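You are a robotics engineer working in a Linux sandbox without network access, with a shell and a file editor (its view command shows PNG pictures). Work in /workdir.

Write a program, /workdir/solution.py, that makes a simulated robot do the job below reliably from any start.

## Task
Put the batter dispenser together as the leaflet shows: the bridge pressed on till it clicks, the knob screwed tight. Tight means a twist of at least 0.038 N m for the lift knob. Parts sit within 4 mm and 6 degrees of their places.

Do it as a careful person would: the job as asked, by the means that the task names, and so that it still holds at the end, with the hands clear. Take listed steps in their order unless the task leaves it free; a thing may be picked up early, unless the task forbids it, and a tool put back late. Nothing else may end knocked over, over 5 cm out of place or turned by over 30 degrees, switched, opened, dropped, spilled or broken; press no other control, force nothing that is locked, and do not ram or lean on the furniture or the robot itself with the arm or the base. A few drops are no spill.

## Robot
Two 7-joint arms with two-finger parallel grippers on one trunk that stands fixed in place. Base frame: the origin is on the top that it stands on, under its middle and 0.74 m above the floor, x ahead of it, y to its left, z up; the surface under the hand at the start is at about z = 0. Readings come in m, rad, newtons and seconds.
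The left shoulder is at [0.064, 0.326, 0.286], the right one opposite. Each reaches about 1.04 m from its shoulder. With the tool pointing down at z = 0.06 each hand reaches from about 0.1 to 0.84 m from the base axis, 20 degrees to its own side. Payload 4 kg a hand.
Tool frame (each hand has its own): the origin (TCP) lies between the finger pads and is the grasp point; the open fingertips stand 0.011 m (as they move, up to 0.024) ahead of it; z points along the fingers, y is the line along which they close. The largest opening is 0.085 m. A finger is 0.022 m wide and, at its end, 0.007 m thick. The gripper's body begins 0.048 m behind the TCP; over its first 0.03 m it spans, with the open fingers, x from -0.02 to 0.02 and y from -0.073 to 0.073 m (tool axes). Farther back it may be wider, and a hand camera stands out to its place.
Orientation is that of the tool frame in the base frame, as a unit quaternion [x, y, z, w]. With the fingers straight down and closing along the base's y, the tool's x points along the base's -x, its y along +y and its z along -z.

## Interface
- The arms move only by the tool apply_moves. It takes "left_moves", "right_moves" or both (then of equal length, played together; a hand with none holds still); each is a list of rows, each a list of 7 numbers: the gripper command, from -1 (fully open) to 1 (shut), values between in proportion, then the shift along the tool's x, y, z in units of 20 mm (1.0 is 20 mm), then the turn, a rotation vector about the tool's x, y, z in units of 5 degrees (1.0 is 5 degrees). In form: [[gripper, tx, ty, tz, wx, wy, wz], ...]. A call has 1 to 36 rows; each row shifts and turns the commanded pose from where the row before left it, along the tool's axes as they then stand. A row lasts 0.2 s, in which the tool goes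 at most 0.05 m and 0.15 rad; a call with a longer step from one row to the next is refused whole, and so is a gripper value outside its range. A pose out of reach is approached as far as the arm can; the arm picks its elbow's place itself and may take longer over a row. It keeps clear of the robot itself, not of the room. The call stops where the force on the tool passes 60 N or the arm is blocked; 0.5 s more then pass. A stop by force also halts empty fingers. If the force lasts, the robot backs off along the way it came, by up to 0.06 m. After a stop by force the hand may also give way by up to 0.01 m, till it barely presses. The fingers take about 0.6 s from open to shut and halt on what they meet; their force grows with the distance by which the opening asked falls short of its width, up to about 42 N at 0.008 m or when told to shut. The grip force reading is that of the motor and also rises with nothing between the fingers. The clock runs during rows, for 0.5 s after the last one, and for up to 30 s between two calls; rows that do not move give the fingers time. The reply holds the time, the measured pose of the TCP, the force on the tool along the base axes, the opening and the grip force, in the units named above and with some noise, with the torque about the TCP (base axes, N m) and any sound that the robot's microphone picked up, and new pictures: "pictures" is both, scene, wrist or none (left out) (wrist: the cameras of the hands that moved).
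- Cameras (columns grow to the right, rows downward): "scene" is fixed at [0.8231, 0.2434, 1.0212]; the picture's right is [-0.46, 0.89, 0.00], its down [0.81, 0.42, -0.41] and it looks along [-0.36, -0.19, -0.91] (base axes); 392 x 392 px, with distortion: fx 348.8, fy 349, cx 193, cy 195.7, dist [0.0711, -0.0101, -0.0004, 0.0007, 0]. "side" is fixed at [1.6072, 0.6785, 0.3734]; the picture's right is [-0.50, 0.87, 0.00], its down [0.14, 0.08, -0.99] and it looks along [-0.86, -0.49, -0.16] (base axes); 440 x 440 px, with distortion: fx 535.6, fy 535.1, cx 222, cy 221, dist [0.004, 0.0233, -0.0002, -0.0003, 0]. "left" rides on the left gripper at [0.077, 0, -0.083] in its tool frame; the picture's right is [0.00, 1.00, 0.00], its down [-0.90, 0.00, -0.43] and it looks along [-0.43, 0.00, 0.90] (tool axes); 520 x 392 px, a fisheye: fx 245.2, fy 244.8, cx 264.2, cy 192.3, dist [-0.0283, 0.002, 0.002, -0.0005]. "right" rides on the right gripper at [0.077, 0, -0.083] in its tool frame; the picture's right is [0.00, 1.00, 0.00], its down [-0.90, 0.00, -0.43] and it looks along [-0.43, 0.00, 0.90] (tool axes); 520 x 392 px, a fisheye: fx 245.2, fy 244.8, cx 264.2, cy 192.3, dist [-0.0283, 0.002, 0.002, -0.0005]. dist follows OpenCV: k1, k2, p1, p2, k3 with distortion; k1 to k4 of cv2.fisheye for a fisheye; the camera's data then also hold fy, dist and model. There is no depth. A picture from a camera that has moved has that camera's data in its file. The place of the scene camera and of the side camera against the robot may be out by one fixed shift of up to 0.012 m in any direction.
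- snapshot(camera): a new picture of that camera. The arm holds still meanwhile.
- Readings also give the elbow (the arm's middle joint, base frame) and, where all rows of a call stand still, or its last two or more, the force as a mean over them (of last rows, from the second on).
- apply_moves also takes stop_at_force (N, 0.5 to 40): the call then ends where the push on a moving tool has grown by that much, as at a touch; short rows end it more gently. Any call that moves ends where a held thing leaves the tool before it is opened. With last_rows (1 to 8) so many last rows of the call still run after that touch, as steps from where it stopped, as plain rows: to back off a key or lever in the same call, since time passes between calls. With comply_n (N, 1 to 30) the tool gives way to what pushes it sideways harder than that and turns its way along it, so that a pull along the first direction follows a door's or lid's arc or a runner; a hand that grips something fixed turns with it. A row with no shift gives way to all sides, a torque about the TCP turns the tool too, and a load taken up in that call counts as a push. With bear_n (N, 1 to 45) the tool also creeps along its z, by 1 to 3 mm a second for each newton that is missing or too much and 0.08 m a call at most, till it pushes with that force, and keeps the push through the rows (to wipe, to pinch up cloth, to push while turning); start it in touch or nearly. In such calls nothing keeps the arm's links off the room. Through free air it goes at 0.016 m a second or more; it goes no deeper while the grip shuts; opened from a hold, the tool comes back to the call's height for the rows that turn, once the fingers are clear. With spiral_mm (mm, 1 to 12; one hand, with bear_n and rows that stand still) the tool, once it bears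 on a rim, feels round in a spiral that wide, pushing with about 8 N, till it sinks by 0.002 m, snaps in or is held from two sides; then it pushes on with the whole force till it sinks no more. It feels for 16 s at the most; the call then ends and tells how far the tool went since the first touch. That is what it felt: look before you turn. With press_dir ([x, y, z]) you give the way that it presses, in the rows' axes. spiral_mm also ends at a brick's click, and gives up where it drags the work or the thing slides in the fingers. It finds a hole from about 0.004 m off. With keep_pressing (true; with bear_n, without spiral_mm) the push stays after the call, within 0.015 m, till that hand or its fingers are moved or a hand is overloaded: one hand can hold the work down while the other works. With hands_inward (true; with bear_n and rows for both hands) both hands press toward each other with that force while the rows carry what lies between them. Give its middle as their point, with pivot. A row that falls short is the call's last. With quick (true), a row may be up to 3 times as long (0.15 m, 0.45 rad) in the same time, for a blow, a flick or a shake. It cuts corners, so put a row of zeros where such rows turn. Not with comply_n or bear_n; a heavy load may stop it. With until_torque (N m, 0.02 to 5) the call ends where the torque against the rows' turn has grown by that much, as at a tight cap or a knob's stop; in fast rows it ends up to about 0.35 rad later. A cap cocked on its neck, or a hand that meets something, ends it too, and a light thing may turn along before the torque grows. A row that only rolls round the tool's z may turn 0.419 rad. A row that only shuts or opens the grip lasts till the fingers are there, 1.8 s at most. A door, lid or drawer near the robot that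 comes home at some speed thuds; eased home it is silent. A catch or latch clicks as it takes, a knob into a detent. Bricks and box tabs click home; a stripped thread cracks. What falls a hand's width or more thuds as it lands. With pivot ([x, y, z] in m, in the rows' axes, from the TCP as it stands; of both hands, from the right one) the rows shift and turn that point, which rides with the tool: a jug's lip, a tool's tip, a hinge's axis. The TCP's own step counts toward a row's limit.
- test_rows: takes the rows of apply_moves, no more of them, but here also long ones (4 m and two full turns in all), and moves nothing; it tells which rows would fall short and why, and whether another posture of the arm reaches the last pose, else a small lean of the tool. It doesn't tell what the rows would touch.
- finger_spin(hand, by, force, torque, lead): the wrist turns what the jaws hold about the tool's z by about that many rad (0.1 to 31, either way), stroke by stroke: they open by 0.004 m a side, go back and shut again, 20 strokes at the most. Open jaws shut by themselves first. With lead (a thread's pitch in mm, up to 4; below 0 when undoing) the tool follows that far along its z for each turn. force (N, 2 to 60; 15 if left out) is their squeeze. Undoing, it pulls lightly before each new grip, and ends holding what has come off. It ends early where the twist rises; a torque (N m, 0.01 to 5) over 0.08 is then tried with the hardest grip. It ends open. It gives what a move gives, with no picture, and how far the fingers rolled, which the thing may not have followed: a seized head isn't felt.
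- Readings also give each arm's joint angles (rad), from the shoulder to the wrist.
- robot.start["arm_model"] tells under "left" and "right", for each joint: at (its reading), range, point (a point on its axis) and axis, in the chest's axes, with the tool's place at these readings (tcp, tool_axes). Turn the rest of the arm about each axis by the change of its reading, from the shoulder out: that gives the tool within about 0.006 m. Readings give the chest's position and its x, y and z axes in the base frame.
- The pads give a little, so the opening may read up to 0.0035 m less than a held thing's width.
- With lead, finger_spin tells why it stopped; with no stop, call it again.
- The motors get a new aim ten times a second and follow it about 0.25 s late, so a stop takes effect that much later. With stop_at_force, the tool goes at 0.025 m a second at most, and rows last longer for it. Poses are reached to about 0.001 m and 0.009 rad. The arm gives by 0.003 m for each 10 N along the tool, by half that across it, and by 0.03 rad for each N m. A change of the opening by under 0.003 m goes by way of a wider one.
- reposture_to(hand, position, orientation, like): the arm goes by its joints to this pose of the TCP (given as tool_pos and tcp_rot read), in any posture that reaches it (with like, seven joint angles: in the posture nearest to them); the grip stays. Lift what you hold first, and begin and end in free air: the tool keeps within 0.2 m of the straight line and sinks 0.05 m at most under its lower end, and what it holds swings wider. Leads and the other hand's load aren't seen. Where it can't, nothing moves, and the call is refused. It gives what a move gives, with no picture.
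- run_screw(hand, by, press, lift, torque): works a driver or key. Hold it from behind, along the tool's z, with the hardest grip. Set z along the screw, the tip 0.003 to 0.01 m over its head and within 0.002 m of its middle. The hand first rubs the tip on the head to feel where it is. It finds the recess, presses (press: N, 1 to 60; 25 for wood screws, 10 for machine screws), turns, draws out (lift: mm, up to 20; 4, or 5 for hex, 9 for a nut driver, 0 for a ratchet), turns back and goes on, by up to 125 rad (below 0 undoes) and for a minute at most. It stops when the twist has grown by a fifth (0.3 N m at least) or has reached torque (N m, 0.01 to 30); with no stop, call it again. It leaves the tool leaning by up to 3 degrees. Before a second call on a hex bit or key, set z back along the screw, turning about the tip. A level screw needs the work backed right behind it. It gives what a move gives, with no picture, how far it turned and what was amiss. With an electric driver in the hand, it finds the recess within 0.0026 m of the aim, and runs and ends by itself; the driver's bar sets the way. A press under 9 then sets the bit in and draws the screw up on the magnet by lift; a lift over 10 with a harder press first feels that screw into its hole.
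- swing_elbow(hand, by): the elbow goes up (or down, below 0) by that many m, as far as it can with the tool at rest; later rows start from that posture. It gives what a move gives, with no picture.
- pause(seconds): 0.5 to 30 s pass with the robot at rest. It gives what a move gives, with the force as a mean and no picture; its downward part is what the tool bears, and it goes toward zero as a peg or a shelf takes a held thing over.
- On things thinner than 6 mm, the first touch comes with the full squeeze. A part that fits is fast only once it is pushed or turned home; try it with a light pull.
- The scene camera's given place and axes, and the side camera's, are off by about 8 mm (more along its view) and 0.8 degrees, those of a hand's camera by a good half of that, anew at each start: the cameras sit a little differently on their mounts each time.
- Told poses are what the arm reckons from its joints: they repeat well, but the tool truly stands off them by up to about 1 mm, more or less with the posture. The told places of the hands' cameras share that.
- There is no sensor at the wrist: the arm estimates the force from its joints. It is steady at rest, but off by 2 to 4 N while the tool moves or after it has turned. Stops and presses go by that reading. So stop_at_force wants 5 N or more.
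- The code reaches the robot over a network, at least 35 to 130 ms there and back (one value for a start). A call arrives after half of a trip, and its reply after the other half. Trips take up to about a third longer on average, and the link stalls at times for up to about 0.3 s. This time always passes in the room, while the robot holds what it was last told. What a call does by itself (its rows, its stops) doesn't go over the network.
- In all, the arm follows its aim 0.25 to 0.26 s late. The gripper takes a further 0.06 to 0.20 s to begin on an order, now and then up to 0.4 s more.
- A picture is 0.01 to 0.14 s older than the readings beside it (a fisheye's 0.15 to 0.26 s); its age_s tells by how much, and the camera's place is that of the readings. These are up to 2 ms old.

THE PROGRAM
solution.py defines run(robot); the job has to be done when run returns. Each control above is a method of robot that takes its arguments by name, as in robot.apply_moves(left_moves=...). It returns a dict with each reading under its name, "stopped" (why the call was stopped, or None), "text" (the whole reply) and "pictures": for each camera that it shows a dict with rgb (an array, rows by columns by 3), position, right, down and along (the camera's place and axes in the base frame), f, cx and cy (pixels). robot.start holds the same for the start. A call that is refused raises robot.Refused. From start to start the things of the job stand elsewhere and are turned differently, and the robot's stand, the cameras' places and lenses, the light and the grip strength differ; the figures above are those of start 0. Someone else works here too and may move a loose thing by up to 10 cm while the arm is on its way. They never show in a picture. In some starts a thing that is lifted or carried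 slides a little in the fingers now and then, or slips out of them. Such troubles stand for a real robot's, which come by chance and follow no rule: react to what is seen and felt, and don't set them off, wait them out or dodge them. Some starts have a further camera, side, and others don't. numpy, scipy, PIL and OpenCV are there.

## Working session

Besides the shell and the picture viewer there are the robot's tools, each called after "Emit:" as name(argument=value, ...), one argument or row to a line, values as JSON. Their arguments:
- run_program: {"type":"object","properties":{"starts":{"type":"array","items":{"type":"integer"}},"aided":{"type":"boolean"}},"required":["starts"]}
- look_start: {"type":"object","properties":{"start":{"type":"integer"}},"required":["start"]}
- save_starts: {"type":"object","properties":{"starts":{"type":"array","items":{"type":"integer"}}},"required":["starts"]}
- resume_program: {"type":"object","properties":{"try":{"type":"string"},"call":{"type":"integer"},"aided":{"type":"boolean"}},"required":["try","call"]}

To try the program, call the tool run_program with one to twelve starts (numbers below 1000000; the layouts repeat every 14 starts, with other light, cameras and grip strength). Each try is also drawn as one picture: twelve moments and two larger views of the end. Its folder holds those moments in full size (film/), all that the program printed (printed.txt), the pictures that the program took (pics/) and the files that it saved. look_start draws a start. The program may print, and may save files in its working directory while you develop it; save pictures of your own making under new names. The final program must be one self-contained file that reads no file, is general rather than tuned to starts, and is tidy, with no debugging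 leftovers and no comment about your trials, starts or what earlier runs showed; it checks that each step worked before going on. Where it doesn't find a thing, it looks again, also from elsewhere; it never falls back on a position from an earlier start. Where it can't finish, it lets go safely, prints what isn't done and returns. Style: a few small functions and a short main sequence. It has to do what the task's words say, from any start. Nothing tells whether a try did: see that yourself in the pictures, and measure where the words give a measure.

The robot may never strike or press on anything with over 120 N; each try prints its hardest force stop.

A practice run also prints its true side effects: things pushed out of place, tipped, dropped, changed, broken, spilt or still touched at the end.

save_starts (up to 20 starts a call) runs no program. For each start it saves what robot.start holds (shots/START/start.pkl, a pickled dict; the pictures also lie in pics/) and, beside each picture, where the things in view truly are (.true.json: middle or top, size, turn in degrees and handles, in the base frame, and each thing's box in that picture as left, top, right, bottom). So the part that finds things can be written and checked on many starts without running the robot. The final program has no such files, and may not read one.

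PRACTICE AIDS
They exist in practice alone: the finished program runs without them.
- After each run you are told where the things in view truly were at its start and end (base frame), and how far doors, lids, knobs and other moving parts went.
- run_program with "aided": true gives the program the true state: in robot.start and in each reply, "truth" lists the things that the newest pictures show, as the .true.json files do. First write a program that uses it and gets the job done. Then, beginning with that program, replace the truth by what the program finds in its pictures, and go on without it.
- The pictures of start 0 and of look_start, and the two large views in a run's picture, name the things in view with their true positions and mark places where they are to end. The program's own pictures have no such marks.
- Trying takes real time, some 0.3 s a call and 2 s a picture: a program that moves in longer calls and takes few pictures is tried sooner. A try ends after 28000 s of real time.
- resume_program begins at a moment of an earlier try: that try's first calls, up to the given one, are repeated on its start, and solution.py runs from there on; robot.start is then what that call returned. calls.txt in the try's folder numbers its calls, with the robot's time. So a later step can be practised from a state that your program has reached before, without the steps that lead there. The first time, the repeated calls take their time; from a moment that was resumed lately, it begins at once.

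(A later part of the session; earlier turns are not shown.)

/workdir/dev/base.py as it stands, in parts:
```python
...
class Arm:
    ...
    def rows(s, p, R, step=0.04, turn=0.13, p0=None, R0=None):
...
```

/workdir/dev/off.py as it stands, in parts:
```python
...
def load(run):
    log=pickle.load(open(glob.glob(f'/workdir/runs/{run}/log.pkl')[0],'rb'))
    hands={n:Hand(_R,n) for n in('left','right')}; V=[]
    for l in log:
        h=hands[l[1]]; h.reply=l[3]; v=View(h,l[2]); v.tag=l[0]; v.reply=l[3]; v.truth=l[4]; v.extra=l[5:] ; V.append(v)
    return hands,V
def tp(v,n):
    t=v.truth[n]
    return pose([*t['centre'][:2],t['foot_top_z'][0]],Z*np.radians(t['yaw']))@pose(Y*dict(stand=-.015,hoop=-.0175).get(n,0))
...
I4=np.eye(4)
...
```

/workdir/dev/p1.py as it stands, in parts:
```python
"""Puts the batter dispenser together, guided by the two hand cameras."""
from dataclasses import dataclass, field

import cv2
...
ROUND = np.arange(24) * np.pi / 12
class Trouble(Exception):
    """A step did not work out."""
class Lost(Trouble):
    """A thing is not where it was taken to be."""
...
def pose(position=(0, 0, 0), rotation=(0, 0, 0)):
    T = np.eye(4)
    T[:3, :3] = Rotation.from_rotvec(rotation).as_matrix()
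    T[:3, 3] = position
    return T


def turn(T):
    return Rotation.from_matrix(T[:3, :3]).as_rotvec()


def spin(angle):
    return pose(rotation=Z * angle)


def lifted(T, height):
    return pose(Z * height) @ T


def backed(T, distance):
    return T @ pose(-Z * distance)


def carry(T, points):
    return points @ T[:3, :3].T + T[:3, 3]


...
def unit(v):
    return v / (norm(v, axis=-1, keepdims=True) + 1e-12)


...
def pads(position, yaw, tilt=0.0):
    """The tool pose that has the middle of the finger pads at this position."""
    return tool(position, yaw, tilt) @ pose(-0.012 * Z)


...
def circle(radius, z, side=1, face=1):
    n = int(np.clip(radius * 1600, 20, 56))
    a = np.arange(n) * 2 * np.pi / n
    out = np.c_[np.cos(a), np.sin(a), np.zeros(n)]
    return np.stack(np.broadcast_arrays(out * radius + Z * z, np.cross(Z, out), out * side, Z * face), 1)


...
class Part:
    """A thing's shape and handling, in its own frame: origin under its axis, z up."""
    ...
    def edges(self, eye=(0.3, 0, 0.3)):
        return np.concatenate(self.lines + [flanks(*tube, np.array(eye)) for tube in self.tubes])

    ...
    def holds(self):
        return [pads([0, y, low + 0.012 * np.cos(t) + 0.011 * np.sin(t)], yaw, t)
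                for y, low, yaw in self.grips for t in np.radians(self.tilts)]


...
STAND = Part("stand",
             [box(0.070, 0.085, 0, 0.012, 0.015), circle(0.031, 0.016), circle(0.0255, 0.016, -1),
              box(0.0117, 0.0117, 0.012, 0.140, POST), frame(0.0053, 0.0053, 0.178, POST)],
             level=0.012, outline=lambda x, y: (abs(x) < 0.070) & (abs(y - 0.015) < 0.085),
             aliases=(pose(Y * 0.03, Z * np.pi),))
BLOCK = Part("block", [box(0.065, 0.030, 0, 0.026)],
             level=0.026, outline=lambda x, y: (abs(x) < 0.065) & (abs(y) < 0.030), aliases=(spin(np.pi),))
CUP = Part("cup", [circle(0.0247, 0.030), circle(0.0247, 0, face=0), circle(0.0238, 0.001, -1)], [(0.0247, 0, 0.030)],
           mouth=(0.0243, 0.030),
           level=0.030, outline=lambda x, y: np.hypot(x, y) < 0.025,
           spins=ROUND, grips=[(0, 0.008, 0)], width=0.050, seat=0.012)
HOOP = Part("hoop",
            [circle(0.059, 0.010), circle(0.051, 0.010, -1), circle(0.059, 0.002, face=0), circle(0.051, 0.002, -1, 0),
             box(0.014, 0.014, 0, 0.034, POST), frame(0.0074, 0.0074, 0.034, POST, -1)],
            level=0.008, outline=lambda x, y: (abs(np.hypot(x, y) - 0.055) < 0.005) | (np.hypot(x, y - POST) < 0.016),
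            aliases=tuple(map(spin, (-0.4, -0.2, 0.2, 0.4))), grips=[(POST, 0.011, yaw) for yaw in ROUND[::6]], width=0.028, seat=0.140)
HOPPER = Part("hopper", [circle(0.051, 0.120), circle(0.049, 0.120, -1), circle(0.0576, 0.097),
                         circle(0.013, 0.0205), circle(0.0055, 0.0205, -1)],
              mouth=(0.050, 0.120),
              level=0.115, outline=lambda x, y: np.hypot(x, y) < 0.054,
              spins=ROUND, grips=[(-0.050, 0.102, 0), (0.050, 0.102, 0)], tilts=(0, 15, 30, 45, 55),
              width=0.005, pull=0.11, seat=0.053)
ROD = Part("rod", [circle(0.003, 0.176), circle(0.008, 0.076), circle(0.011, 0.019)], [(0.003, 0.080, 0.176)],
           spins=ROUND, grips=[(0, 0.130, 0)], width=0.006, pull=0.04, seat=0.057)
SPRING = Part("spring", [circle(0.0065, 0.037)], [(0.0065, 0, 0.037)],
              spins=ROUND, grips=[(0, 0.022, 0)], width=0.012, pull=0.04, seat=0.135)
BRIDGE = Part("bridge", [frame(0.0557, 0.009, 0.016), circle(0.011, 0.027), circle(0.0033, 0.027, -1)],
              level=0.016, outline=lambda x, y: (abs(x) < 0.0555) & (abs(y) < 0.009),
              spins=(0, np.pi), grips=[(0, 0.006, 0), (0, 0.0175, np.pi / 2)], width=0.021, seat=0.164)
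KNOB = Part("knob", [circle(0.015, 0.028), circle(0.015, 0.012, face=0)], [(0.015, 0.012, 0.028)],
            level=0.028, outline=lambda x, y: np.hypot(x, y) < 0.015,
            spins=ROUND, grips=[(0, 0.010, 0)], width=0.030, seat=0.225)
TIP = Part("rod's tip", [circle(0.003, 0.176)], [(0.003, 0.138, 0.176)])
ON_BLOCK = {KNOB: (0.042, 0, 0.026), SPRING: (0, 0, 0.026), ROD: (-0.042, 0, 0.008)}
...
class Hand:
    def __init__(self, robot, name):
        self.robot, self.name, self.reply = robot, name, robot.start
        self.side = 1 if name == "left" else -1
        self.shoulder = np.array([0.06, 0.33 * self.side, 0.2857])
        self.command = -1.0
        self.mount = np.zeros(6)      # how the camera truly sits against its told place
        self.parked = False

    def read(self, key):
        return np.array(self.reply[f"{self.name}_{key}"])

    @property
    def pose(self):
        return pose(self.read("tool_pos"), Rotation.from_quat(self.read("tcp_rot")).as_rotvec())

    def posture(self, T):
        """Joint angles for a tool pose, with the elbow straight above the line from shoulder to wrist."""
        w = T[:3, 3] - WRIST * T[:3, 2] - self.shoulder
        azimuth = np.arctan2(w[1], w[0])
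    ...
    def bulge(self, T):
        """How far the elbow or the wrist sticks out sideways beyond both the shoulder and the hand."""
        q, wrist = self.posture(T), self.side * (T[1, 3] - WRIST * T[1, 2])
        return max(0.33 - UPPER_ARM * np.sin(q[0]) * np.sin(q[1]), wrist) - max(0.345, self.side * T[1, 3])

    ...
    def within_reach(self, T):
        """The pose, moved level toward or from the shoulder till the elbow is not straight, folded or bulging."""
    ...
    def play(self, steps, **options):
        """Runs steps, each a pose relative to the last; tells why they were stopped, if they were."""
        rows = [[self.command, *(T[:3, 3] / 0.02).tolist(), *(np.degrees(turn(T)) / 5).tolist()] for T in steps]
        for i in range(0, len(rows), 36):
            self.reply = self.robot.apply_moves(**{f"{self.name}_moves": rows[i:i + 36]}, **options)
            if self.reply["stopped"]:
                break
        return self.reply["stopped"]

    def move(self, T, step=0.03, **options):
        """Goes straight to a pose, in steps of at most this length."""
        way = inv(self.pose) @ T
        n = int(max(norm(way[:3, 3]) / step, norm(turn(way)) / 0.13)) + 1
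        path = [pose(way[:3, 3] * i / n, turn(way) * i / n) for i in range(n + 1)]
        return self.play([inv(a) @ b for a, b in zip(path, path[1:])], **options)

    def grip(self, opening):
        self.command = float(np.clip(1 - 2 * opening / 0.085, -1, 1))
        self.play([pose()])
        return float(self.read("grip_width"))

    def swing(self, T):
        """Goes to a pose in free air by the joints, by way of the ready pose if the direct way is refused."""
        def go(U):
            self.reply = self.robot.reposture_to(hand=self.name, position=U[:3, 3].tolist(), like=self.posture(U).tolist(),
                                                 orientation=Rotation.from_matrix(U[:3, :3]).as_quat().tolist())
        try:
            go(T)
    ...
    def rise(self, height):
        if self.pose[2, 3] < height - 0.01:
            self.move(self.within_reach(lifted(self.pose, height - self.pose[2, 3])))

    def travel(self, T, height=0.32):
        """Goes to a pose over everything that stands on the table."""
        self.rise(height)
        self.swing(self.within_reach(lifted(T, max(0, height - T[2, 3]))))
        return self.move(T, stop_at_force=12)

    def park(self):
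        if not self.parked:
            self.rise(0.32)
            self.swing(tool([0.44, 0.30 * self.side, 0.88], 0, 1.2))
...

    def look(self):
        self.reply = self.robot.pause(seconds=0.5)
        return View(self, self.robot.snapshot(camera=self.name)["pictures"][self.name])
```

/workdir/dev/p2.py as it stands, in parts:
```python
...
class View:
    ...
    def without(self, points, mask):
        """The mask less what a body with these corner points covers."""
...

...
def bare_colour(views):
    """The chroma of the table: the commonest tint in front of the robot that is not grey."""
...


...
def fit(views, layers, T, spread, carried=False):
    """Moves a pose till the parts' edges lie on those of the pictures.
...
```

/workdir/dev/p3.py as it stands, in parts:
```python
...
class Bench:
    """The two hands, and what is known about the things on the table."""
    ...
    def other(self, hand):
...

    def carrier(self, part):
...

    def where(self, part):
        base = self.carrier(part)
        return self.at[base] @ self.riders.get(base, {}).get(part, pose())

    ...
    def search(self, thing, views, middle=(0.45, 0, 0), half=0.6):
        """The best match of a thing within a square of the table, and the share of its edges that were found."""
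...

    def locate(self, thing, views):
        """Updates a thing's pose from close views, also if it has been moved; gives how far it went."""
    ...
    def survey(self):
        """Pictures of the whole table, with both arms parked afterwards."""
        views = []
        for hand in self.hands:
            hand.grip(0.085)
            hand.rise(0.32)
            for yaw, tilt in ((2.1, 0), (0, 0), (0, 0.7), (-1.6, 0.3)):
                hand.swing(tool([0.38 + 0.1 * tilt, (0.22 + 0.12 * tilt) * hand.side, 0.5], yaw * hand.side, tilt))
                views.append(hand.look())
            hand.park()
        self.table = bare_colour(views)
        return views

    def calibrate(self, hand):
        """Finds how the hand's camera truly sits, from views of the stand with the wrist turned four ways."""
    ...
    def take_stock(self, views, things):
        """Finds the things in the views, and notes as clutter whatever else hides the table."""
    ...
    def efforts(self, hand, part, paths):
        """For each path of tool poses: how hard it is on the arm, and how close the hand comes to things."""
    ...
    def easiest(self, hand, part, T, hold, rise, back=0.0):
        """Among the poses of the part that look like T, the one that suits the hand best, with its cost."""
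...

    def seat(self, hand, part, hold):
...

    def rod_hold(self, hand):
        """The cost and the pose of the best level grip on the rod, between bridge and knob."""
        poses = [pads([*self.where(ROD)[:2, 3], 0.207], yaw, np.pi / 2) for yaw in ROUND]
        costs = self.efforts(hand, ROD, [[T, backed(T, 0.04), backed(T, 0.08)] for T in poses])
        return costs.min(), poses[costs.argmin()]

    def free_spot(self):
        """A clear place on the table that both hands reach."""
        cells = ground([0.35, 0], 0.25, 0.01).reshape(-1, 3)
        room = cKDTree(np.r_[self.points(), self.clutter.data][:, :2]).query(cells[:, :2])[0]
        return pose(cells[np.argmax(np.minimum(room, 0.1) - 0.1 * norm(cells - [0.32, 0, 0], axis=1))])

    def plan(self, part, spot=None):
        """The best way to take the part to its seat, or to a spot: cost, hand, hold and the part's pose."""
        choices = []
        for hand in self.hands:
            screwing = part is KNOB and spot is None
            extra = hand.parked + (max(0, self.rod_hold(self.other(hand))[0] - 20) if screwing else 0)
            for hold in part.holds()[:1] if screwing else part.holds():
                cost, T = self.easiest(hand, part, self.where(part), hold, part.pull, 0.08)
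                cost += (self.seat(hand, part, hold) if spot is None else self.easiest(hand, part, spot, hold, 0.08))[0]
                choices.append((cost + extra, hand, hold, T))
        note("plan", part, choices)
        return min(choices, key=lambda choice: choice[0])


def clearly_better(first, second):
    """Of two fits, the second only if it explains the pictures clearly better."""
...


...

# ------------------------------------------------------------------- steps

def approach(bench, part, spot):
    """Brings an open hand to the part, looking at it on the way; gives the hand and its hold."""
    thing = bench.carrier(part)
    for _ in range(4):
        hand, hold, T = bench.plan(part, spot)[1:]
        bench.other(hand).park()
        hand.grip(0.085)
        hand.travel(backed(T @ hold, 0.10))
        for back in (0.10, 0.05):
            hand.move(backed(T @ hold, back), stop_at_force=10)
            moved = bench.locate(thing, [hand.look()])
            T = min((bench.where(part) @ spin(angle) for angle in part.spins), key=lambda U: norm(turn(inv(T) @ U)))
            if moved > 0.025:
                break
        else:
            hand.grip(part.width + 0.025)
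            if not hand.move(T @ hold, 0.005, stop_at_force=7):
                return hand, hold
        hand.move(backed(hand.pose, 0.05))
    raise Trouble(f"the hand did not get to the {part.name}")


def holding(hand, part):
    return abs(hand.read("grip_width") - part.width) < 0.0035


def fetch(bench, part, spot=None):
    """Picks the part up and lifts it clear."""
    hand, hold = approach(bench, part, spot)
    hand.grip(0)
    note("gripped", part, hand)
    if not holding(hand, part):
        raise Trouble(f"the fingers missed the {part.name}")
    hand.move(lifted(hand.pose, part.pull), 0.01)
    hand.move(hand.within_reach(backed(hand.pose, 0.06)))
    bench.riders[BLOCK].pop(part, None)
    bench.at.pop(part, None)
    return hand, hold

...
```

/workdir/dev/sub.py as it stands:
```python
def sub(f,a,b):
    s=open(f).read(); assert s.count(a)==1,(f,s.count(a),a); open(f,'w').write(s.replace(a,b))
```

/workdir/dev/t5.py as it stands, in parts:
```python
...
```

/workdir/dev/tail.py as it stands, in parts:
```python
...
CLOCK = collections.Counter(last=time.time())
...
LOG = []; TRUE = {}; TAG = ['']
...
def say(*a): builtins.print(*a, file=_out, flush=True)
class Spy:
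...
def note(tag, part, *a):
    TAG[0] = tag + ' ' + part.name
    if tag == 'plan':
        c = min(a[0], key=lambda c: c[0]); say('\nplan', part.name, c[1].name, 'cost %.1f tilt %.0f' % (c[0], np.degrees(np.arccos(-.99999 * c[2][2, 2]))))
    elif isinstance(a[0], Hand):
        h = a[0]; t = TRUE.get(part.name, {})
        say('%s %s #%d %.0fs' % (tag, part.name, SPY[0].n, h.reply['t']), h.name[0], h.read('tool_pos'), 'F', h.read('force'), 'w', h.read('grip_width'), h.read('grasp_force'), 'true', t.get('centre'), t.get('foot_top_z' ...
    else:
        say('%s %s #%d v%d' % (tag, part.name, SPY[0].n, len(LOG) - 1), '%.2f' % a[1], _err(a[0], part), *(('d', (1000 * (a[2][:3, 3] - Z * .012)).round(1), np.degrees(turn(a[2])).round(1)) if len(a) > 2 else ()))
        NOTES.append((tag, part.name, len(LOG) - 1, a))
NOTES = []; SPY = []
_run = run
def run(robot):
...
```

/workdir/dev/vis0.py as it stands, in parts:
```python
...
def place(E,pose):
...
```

View /tmp/m1.png

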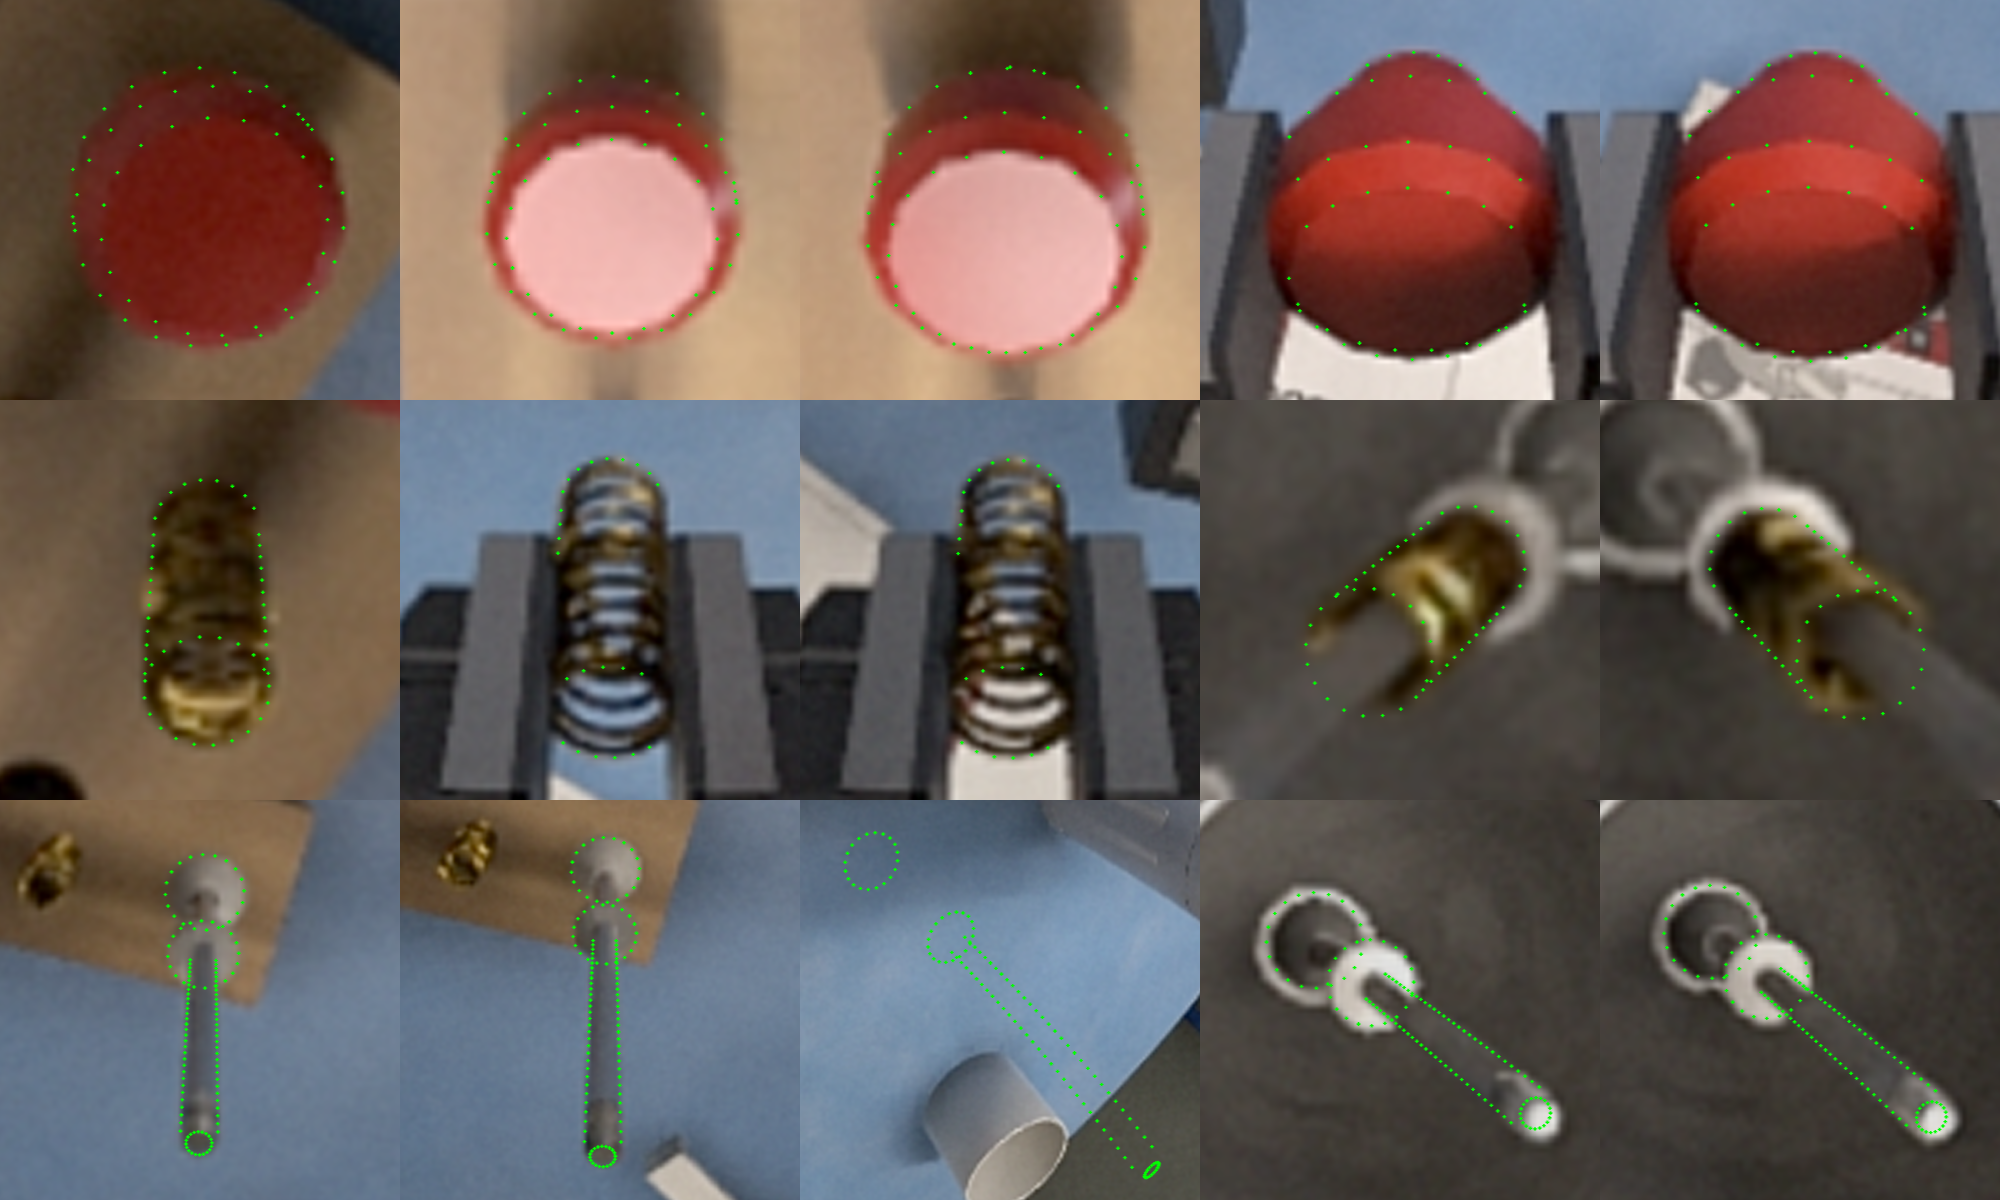

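```bash
cd /workdir/dev; python -B - <<'E'
from sub import sub
sub('p1.py','''ROD = Part("rod", [circle(0.003, 0.176), circle(0.008, 0.076), circle(0.011, 0.019)], [(0.003, 0.080, 0.176)],''','''ROD = Part("rod", [circle(0.002, 0.176), circle(0.008, 0.078), circle(0.011, 0.019)], [(0.003, 0.080, 0.175)],''')
sub('p1.py','''[circle(0.0065, 0.037)], [(0.0065, 0, 0.037)],''','''[circle(0.006, 0.037), circle(0.006, 0, face=0)], [(0.006, 0, 0.037)],''')
sub('p1.py','''KNOB = Part("knob", [circle(0.015, 0.028), circle(0.015, 0.012, face=0)], [(0.015, 0.012, 0.028)],''','''KNOB = Part("knob", [circle(0.012, 0.028), circle(0.0147, 0.0244), circle(0.0147, 0.013, face=0), circle(0.009, 0, face=0)],
            [(0.0147, 0.013, 0.0244)],''')
sub('p1.py','''[circle(0.003, 0.176)], [(0.003, 0.138, 0.176)])''','''[circle(0.0021, 0.176)], [(0.003, 0.138, 0.175)])''')
sub('p1.py','''        self.parked = False

    def read(self, key):''','''        self.parked = False
        self.load = self.hold = None  # the part in the fingers, and the tool's pose in that part's frame

    def call(self, control, **arguments):
        """Gives the robot an order for this hand; tells why it was stopped, if it was."""
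        self.reply = getattr(self.robot, control)(**arguments)
        if self.load and self.read("grip_width") < 0.5 * self.load.width:
            part, self.load = self.load, None
            raise Lost(f"the {part.name} slipped out")
        return self.reply["stopped"]

    def read(self, key):''')
sub('p1.py','''            self.reply = self.robot.apply_moves(**{f"{self.name}_moves": rows[i:i + 36]}, **options)
            if self.reply["stopped"]:
                break''','''            if self.call("apply_moves", **{f"{self.name}_moves": rows[i:i + 36]}, **options):
                break''')
sub('p1.py','''            self.reply = self.robot.reposture_to(hand=self.name, position=U[:3, 3].tolist(), like=self.posture(U).tolist(),
                                                 orientation=Rotation.from_matrix(U[:3, :3]).as_quat().tolist())
''','''            self.parked = False
            self.call("reposture_to", hand=self.name, position=U[:3, 3].tolist(), like=self.posture(U).tolist(),
                      orientation=Rotation.from_matrix(U[:3, :3]).as_quat().tolist())
''')
sub('p1.py','''            go(T)
        self.parked = False
''','''            go(T)
''')
sub('p1.py','''        self.reply = self.robot.pause(seconds=0.5)''','''        self.call("pause", seconds=0.5)''')
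s=open('p3.py').read()
head=s[:s.index('# ------------------------------------------------------------------- steps')]
head=head.replace('''            hand.grip(0.085)
            hand.rise(0.32)
            for yaw''','''            hand.rise(0.32)
            for yaw''')
a=head.index('    def rod_hold'); b=head.index('    def free_spot')
head=head[:a]+'''    def rod_holds(self, hand):
        """The level grips on the rod, between bridge and knob, each with its cost, best first."""
        poses = [pads([*self.where(ROD)[:2, 3], 0.207], yaw, np.pi / 2) for yaw in ROUND]
        costs = self.efforts(hand, ROD, [[T, backed(T, 0.05), backed(T, 0.10), backed(T, 0.15)] for T in poses])
        return sorted(zip(costs, poses), key=lambda choice: choice[0])

'''+head[b:]
head=head.replace('self.rod_hold(self.other(hand))[0] - 20','self.rod_holds(self.other(hand))[0][0] - 20')
steps='''# ------------------------------------------------------------------- steps

def approach(bench, part, spot):
    """Brings an open hand round the part, looking at it on the way; gives the hand."""
    thing = bench.carrier(part)
    for _ in range(4):
        hand, hold, T = bench.plan(part, spot)[1:]
        bench.other(hand).park()
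        hand.grip(0.085)
        hand.travel(backed(T @ hold, 0.10))
        for back in (0.10, 0.05):
            hand.move(backed(T @ hold, back), stop_at_force=10)
            moved = bench.locate(thing, [hand.look()])
            T = min((bench.where(part) @ spin(angle) for angle in part.spins), key=lambda U: norm(turn(inv(T) @ U)))
            if moved > 0.025:
                break
        else:
            hand.grip(part.width + 0.025)
            if not hand.move(T @ hold, 0.005, stop_at_force=7):
                hand.settle(T @ hold)
                hand.hold = hold
                return hand
        hand.move(backed(hand.pose, 0.05))
    raise Trouble(f"the hand did not get to the {part.name}")


def fetch(bench, part, spot=None):
    """Picks the part up and lifts it clear; gives the hand that holds it."""
    hand = approach(bench, part, spot)
    width = hand.grip(0)
    note("gripped", part, hand)
    if abs(width - part.width) > 0.0035:
        raise Lost(f"the fingers missed the {part.name}")
    hand.load = part
    bench.forget(part)
    hand.move(lifted(hand.pose, part.pull), 0.01)
    hand.move(hand.within_reach(backed(hand.pose, 0.06)))
    return hand


def in_hand(hand, views):
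    """Corrects the hold by what the views show; the held part is then masked out of them."""
    middle = pose(0.012 * Z)
    layers = [(hand.load, inv(hand.hold @ middle))]
    T, share = clearly_better(*(fit(views, layers, middle, [x, 0.0003, z, 0.005, tilt, 0.005], carried=True)
                                for x, z, tilt in ((0.001, 0.0003, 0.008), (0.004, 0.004, 0.08))))
    hand.hold = inv(T @ layers[0][1])
    note("in hand", hand.load, views[-1].tool @ inv(hand.hold), share, T)
    for view in views:
        view.free = view.without(carry(view.tool @ inv(hand.hold), hand.load.edges()[:, 0]), view.clear)


def flanking_views(hand, T):
    """Two pictures from either side of a tool pose."""
    ahead, views = unit(T[:3, 0] * [1, 1, 0]), []
    for side in (-1, 1):
        hand.move(hand.within_reach(pose(0.06 * side * np.cross(Z, ahead) - 0.03 * ahead + 0.01 * Z) @ T))
        views.append(hand.look())
    return views


def refine(bench, views, part, spread, shape=None):
    """Refits a part that is on the stand; gives the share of its edges that were found."""
    T, share = fit(views, [(shape or part, pose())], bench.where(part), spread)
    note("refine", part, T, share)
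    if share > 0.5:
        bench.riders[STAND][part] = inv(bench.at[STAND]) @ T
    return share


def aim(bench, hand):
    """Carries the held part to above its place; gives its pose when mounted, and views of that place."""
    part = hand.load
    clear = 0.255 if ROD in bench.riders[STAND] else 0.2
    for _ in range(3):
        goal = bench.seat(hand, part, hand.hold)[1]
        if part is KNOB:
            goal = goal @ spin(hand.side * hand.posture(goal @ hand.hold)[6] + 2.5)
        hover = lifted(goal, clear - part.seat) @ hand.hold
        hand.travel(hand.within_reach(hover), 0.31 + hand.hold[2, 3])
        views, before = flanking_views(hand, hover), bench.at[STAND]
        in_hand(hand, views)
        if bench.locate(STAND, views) < 0.02:
            return bench.at[STAND] @ inv(before) @ goal, views
    raise Trouble("the stand does not stay in place")


def centred(goal, T, height=0.0):
    """The goal, moved level onto the point at this height on the axis of T."""
    return pose((carry(T, Z * height) - goal[:3, 3]) * [1, 1, 0]) @ goal


def lower(hand, target, force=6):
    """Goes down to just under the target or till it touches; gives the height that is left."""
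    if hand.pose[2, 3] < target[2, 3] + 0.05 or not hand.move(lifted(target, 0.045), 0.005, stop_at_force=force):
        hand.move(lifted(target, -0.003), 0.002, stop_at_force=force)
    return hand.pose[2, 3] - target[2, 3]


def set_down(hand, goal, slack):
    """Lowers the held part to within slack of the goal, feeling round for the way in wherever it is stopped."""
    target = goal @ hand.hold
    for width in (2, 3, 5):
        if lower(hand, target) < slack:
            return note("down", hand.load, hand, target)
        note("stuck", hand.load, hand, target)
        hand.play([pose()] * 8, bear_n=12, spiral_mm=width, press_dir=(-hand.pose[2, :3]).tolist())
        note("felt", hand.load, hand, target)
        if hand.pose[2, 3] - target[2, 3] < slack:
            return
        target = centred(target, hand.pose)
    raise Trouble(f"the {hand.load.name} does not go in")


def over_tip(bench, hand, goal, views):
    """Brings the held part just over the rod's tip; gives its pose when it stands on the tip."""
    if refine(bench, views, ROD, [0.0003, 0.0003, 0.0005, 0.012, 0.012], TIP) < 0.5:
        raise Trouble("the rod's tip was not seen")
    start = lifted(centred(goal, bench.where(ROD), 0.176), 0.233 - goal[2, 3])
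    hand.move(lifted(start, 0.012) @ hand.hold)
    hand.settle(lifted(start, 0.008) @ hand.hold)
    return start


def steady_rod(bench, helper):
    """Takes the rod in a level grip above the bridge, so that it cannot turn."""
    helper.grip(0.05)
    for _, T in bench.rod_holds(helper)[:3]:
        with suppress(bench.robot.Refused):
            helper.swing(lifted(backed(T, 0.15), 0.12))
            break
    else:
        raise Trouble("the second hand cannot get to the rod")
    helper.move(backed(T, 0.15), stop_at_force=10)
    helper.move(backed(T, 0.06), stop_at_force=10)
    rod, share = fit([helper.look()], [(TIP, pose())], bench.where(ROD), [0.0015, 0.0015])
    note("helper", ROD, rod, share)
    T = pose((carry(rod, 0.15 * Z) - carry(T, 0.012 * Z)) * [1, 1, 0]) @ T
    helper.grip(0.03)
    helper.move(T, 0.005, stop_at_force=8)
    helper.settle(T)
    width = helper.grip(0)
    note("gripped", ROD, helper)
    if abs(width - ROD.width) > 0.003:
        raise Trouble("the second hand missed the rod")


def screw(bench, hand):
    """Screws the knob, which rests on the rod's tip, tight while the other hand holds the rod."""
    helper = bench.other(hand)
    try:
        steady_rod(bench, helper)
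        hand.play([spin(0.25)] * 20, bear_n=6)
        note("rolled", KNOB, hand)
        down = hand.pose
        caught = hand.move(lifted(down, 0.005), 0.0007, stop_at_force=6)
        note("pulled", KNOB, hand)
        if not caught:
            raise Trouble("the thread did not catch")
        hand.move(down)
        hand.load, stops = None, 0
        for _ in range(8):
            hand.call("finger_spin", hand=hand.name, by=20, force=15, torque=0.055, lead=1.0)
            note("spun", KNOB, hand)
            stops += "twist" in hand.reply["text"]
            if stops == 2:
                return
        raise Trouble("the knob does not get tight")
    finally:
        if not helper.parked:
            helper.grip(0.03)
            helper.move(backed(helper.pose, 0.14))
            helper.park()


def insert(bench, hand):
    """Puts the held part in its place; gives that place."""
    part = hand.load
    goal, views = aim(bench, hand)
    if part in (HOPPER, ROD, BRIDGE):
        base = HOOP if part is HOPPER else HOPPER
        refine(bench, views, base, [0.001, 0.001, 0.001, 0.005, 0.005, 0.01 * (base is HOOP)])
        goal = centred(goal, bench.where(base), {HOPPER: 0, ROD: 0.02, BRIDGE: 0.12}[part])
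    if part is KNOB:
        lower(hand, lifted(over_tip(bench, hand, goal, views), -0.003) @ hand.hold)
        note("on tip", KNOB, hand)
        screw(bench, hand)
    elif part in (SPRING, BRIDGE):
        set_down(hand, lifted(over_tip(bench, hand, goal, views), -0.025), 0.004)
        set_down(hand, *((goal, 0.0025) if part is BRIDGE else (lifted(goal, 0.013), 0.02)))
    else:
        hand.move(centred(hand.pose, goal @ hand.hold))
        set_down(hand, goal, 0.0025 if part is CUP else 0.006)
    return goal


def let_go(hand, part):
    hand.load = None
    hand.grip(part.width + 0.02)
    hand.move(lifted(hand.pose, 0.06), 0.01)


def check(bench, hand, part, goal):
    """Looks at the part from above, and takes it as mounted if it sits right."""
    hand.rise(0.27)
    hand.grip(0.085)
    above = goal @ hand.hold
    views = flanking_views(hand, lifted(above, max(0.10, 0.27 - above[2, 3])))
    bench.riders[STAND][part] = inv(bench.at[STAND]) @ goal
    refine(bench, views, part, [0.001, 0.001, 0.002, 0.012, 0.012, 0.02 * (len(part.spins) < 3)])


def relay(bench, part):
    """Sets the part down on a clear spot, from where it can be taken in a better way."""
    spot = bench.free_spot()
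    hand = fetch(bench, part, spot)
    spot = bench.easiest(hand, part, spot, hand.hold, 0.08)[1]
    hand.travel(lifted(spot @ hand.hold, 0.05), 0.31 + hand.hold[2, 3])
    lower(hand, spot @ hand.hold)
    bench.at[part] = spot
    let_go(hand, part)


def recover(bench, part):
    """Draws the hands clear and, unless one still holds the part, looks over the table again."""
    for hand in bench.hands:
        if not hand.parked and not hand.load:
            let_go(hand, part)
        hand.rise(0.32)
    if not any(hand.load for hand in bench.hands):
        raise Trouble("dev: stop here")


def mount(bench, part):
    """Takes a part to its place, starting over where a step fails."""
    for _ in range(4):
        try:
            hand = next((hand for hand in bench.hands if hand.load), None)
            if not hand:
                if bench.plan(part)[0] > 100:
                    relay(bench, part)
                hand = fetch(bench, part)
            goal = insert(bench, hand)
            let_go(hand, part)
            return check(bench, hand, part, goal)
        except Trouble as trouble:
            print(f"Trying again: {trouble}.")
            recover(bench, part)
    raise Trouble(f"the {part.name} could not be mounted")


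def run(robot):
    bench = Bench(robot)
    views = bench.survey()
    bench.at[STAND] = bench.search(STAND, views)[0]
    for hand in bench.hands:
        views += bench.calibrate(hand)
    bench.take_stock(views, (BLOCK, CUP, HOOP, HOPPER, BRIDGE))
    for part in (CUP, HOOP, HOPPER, ROD, SPRING, BRIDGE, KNOB):
        mount(bench, part)
    for hand in bench.hands:
        hand.park()
'''
open('p3.py','w').write(head+steps)
sub('p3.py','''    def where(self, part):''','''    def forget(self, part):
        for places in (self.at, *self.riders.values()):
            places.pop(part, None)

    def where(self, part):''')
sub('p1.py','''from dataclasses import dataclass, field
''','''from contextlib import suppress
from dataclasses import dataclass, field
''')
sub('p1.py','''    def grip(self, opening):''','''    def settle(self, T):
        """Takes out what is left of the way to a pose."""
        for _ in range(2):
            if norm((self.pose - T)[:3, 3]) > 0.0004:
                self.move(T)

    def grip(self, opening):''')
sub('tail.py','''t.get('foot_top_z'), t.get('yaw'), t.get('tilt'))''','''t.get('foot_top_z'), t.get('yaw'), t.get('tilt'), *(('off', (1000 * (h.pose - a[1])[:3, 3]).round(1)) if len(a) > 1 else ()))''')
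s=open('tail.py').read()
s=s[:s.index('_run = run')]+'''PARTS = {p.name: p for p in (STAND, BLOCK, CUP, HOOP, HOPPER, ROD, SPRING, BRIDGE, KNOB)}
STATES = {}; _mount = mount
def print(*a): say('PRINT', *a); builtins.print(*a)
def mount(bench, part):
    STATES[part.name] = dict(call=SPY[0].n, at={p.name: T for p, T in bench.at.items()}, riders={b.name: {p.name: T for p, T in r.items()} for b, r in bench.riders.items()},
        table=bench.table, clutter=np.array(bench.clutter.data), hands=[(h.mount.copy(), h.parked, h.command) for h in bench.hands])
    say('== %s from call %d' % (part.name, SPY[0].n))
    return _mount(bench, part)
def resume(robot, run_, name):
    st = pickle.load(open('/workdir/runs/%s/states.pkl' % run_, 'rb'))[name]; robot.n = st['call']
    bench = Bench(robot); bench.at = {PARTS[n]: T for n, T in st['at'].items()}; bench.table = st['table']; bench.clutter = cKDTree(st['clutter'])
    bench.riders = {PARTS[b]: {PARTS[n]: T for n, T in r.items()} for b, r in st['riders'].items()}
    for h, (m, p, c) in zip(bench.hands, st['hands']): h.mount, h.parked, h.command = m, p, c
    order = [CUP, HOOP, HOPPER, ROD, SPRING, BRIDGE, KNOB]
    for part in order[order.index(PARTS[name]):]: mount(bench, part)
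    for hand in bench.hands: hand.park()
_run = run
def run(robot):
    SPY.append(Spy(robot))
    try: resume(SPY[0], *RESUME) if RESUME else _run(SPY[0])
    finally:
        say('END #%d %.0fs cpu %.0f' % (SPY[0].n, SPY[0].last['t'], CLOCK['cpu']))
        for n, o in (('log', LOG), ('notes', NOTES), ('states', STATES)): pickle.dump(o, open(n + '.pkl', 'wb'))
'''
open('tail.py','w').write(s)
open('build.sh','w').write('''cd /workdir/dev && cat p1.py p2.py p3.py tail.py > ../solution.py && echo "RESUME = ${1:-None}" >> ../solution.py && python -B -c "import ast;ast.parse(open('../solution.py').read())"\n''')
E
cat > t4.py <<'E'
from off import *
import t5
mounts=pickle.load(open('/tmp/mounts.pkl','rb'))
import json
def truth(s):
    T={}
    for f in glob.glob(f'/workdir/shots/{s}/pics/*.true.json'):
        for t in json.load(open(f))['things']: T[{'bracket':'hoop'}.get(t['name'].split()[-1],t['name'].split()[-1])]=t
    return T
for s in [int(a) for a in sys.argv[1:]] or (0,1,2,3,5,7,9,10,11,12):
    t0=time.time(); hands,V=load(f'014_start{s}'); sv=V[:14]
    for h in hands.values(): h.mount=mounts[s,h.name]
    b=Bench(type('R',(),dict(start={}))); b.table=bare_colour(sv[:6])
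    for p in (STAND,BLOCK,CUP,HOOP,HOPPER,BRIDGE): b.at[p]=tp(sv[-1],p.name)
    b.take_stock(sv,()); out=f'{s:2d}'
    for p in (CUP,HOOP,HOPPER,ROD,SPRING,BRIDGE,KNOB):
        c,h,H,T=b.plan(p); G=b.seat(h,p,H)
        out+=' | %s %s t%.0f %.0f/%.0f'%(p.name,h.name[0],np.degrees(np.arccos(-.99999*H[2,2])),c-G[0],G[0])
        b.forget(p); b.riders[STAND][p]=lifted(I4,p.seat)
    for g in b.hands:
        c,T=b.rod_holds(g)[0]; out+=' | help %s %.0f %.0f'%(g.name[0],c,np.degrees(np.arctan2(*T[1::-1,2])))
    print(out,flush=True)
E
python -B t4.py
```

```text
 0 | cup r t0 0/0 | hoop l t0 0/0 | hopper l t45 6/6 | rod r t0 -0/-0 | spring l t0 -0/-0 | bridge r t0 -0/0 | knob l t0 1/-0 | help l 21 30 | help r 21 -0
 1 | cup r t0 0/0 | hoop r t0 0/0 | hopper l t0 1/0 | rod l t0 -0/-0 | spring l t0 0/-0 | bridge r t0 38/0 | knob l t0 3/-0 | help l 33 45 | help r 23 120
 2 | cup r t0 -0/0 | hoop l t0 0/0 | hopper r t30 3/3 | rod r t0 1/-0 | spring l t15 1/1 | bridge r t0 0/0 | knob l t0 7/63 | help l 42 60 | help r 27 150
 3 | cup r t0 0/0 | hoop r t0 -0/0 | hopper l t30 3/3 | rod r t0 -0/0 | spring l t0 0/0 | bridge l t0 0/0 | knob l t0 1/3 | help l 21 -0 | help r 21 -15
 5 | cup l t15 1/1 | hoop r t0 1/0 | hopper l t0 0/0 | rod l t0 0/-0 | spring l t0 0/-0 | bridge r t0 0/0 | knob l t0 7/-0 | help l 49 45 | help r 27 120
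 7 | cup r t0 0/0 | hoop r t0 0/0 | hopper l t0 1/0 | rod l t0 -0/0 | spring l t0 0/0 | bridge l t0 0/0 | knob l t0 1/0 | help l 45 45 | help r 21 135
 9 | cup l t0 -0/2 | hoop r t15 1/1 | hopper l t0 -0/0 | rod l t15 3/1 | spring l t15 1/1 | bridge l t0 0/0 | knob r t0 1227/0 | help l 22 -135 | help r 45 -45
10 | cup l t15 1/1 | hoop l t0 0/0 | hopper l t45 7/6 | rod l t0 -0/-0 | spring l t0 -0/-0 | bridge r t0 0/0 | knob l t0 2/-0 | help l 24 -120 | help r 22 -30
11 | cup r t0 0/0 | hoop l t0 0/0 | hopper r t45 6/6 | rod l t0 0/0 | spring l t0 0/0 | bridge l t0 0/0 | knob l t0 3/0 | help l 22 30 | help r 23 -15
12 | cup r t0 0/0 | hoop l t15 1/1 | hopper r t0 1/0 | rod r t0 -0/-0 | spring r t0 -0/-0 | bridge r t0 0/0 | knob r t0 21/-0 | help l 41 60 | help r 23 135
```

```bash
cd /workdir/dev; cat > t9.py <<'E'
from off import *
mounts=pickle.load(open('/tmp/mounts.pkl','rb'))
for s in (1,2,5,9,12):
    hands,V=load(f'014_start{s}'); sv=V[:14]
    for h in hands.values(): h.mount=mounts[s,h.name]
    b=Bench(type('R',(),dict(start={}))); b.table=bare_colour(sv[:6])
    for p in (STAND,BLOCK,CUP,HOOP,HOPPER,BRIDGE): b.at[p]=tp(sv[-1],p.name)
    b.take_stock(sv,())
    for p in (CUP,HOOP,HOPPER,ROD,SPRING,BRIDGE): b.forget(p); b.riders[STAND][p]=lifted(I4,p.seat)
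    H=KNOB.holds()[0]; print(s,'stand',b.at[STAND][:2,3],'knob',b.where(KNOB)[:2,3],'spot',b.free_spot()[:2,3])
    for h in b.hands:
        c,T=b.easiest(h,KNOB,b.where(KNOB),H,.02,.08); g,G=b.seat(h,KNOB,H); k,K=b.rod_holds(b.other(h))[0]
        print('  ',h.name,'pick %.0f bulge %.3f'%(c,h.bulge(T@H)),'seat %.0f bulge %.3f'%(g,h.bulge(G@H)),h.posture(G@H).round(2),'helper %.0f'%k,'%.3f %.3f'%(b.other(h).bulge(K),b.other(h).bulge(backed(K,.15))),b.other(h).posture(K).round(2),b.other(h).posture(backed(K,.15)).round(2))
E
python -B t9.py
```

```text
1 stand [0.2481 0.0754] knob [ 0.2339 -0.2884] spot [ 0.32 -0.09]
   left pick 0 bulge -0.361 seat -0 bulge -0.042 [0.93 0.08 0.   1.94 0.   1.12 1.84] helper 23 -0.134 -0.012 [ 0.35  0.98  0.    2.09  1.74 -1.58 -0.07] [-0.01  1.    0.    1.92  2.09 -1.68 -0.19]
   right pick 1222 bulge -0.048 seat -0 bulge -0.153 [ 1.14  0.37  0.    1.56 -0.    1.22  2.37] helper 33 -0.377 -0.396 [ 1.65  1.04  0.    1.71 -2.4  -1.87  0.26] [ 1.81  1.2   0.    1.19  0.69  2.19 -2.7 ]
2 stand [0.2076 0.147 ] knob [ 0.0916 -0.1123] spot [ 0.33 -0.02]
   left pick -0 bulge -0.269 seat 63 bulge 0.023 [ 0.89 -0.12  0.    2.13  0.    1.13  1.62] helper 27 -0.238 -0.171 [ 0.64  1.09  0.    1.53  1.93 -1.77 -0.49] [ 0.41  1.2   0.    1.19  2.07 -1.99 -0.64]
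   right pick 1215 bulge -0.168 seat -0 bulge -0.204 [1.27 0.49 0.   1.37 0.   1.28 0.93] helper 42 -0.374 -0.401 [ 1.6   1.02  0.    1.79  0.52  1.86 -2.98] [ 1.72  1.19  0.    1.23  0.48  2.23 -2.83]
5 stand [0.2126 0.0614] knob [ 0.338 -0.246] spot [ 0.19 -0.13]
   left pick -0 bulge -0.337 seat -0 bulge -0.038 [1.05 0.06 0.   1.96 0.   1.12 2.42] helper 27 -0.128 0.002 [ 0.35  0.98  0.    2.21  1.75 -1.56  0.05] [-0.04  0.98  0.    2.04  2.13 -1.64 -0.1 ]
   right pick 5 bulge -0.068 seat -0 bulge -0.135 [ 1.2   0.31  0.    1.64 -0.    1.19  1.61] helper 49 -0.378 -0.397 [ 1.72  1.06  0.    1.64  0.68  1.92 -2.87] [ 1.86  1.24  0.    1.08  0.67  2.27 -2.67]
9 stand [ 0.157 -0.011] knob [ 0.1947 -0.4167] spot [0.31 0.14]
   left pick 1214 bulge -0.427 seat 0 bulge -0.082 [1.29 0.17 0.   1.84 0.   1.14 1.66] helper 45 -0.386 -0.406 [ 1.8   1.13  0.    1.4   0.64  2.08 -2.79] [ 1.92  1.41  0.    0.64  0.79  2.5  -2.46]
   right pick 1225 bulge 0.000 seat 0 bulge -0.063 [ 1.28  0.12  0.    1.9  -0.    1.13  2.06] helper 22 -0.129 -0.021 [ 0.34  0.98  0.    2.18  2.02 -1.56  0.01] [ 0.02  1.    0.    1.9   2.32 -1.74 -0.18]
12 stand [0.205  0.2258] knob [ 0.2399 -0.0153] spot [0.36 0.07]
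   left pick -0 bulge -0.217 seat 1111 bulge 0.050 [ 0.62 -0.27  0.    2.24 -0.    1.17  1.  ] helper 23 -0.257 -0.172 [ 0.72  1.06  0.    1.66  1.63 -1.6  -0.43] [ 0.44  1.09  0.    1.54  1.88 -1.74 -0.49]
   right pick -0 bulge -0.202 seat -0 bulge -0.270 [ 1.32  0.68  0.    1.04 -0.    1.43  2.04] helper 41 -0.365 -0.381 [ 1.61  0.98  0.    2.05  0.48  1.66 -3.09] [ 1.75  1.08  0.    1.57  0.39  2.03 -2.96]
```

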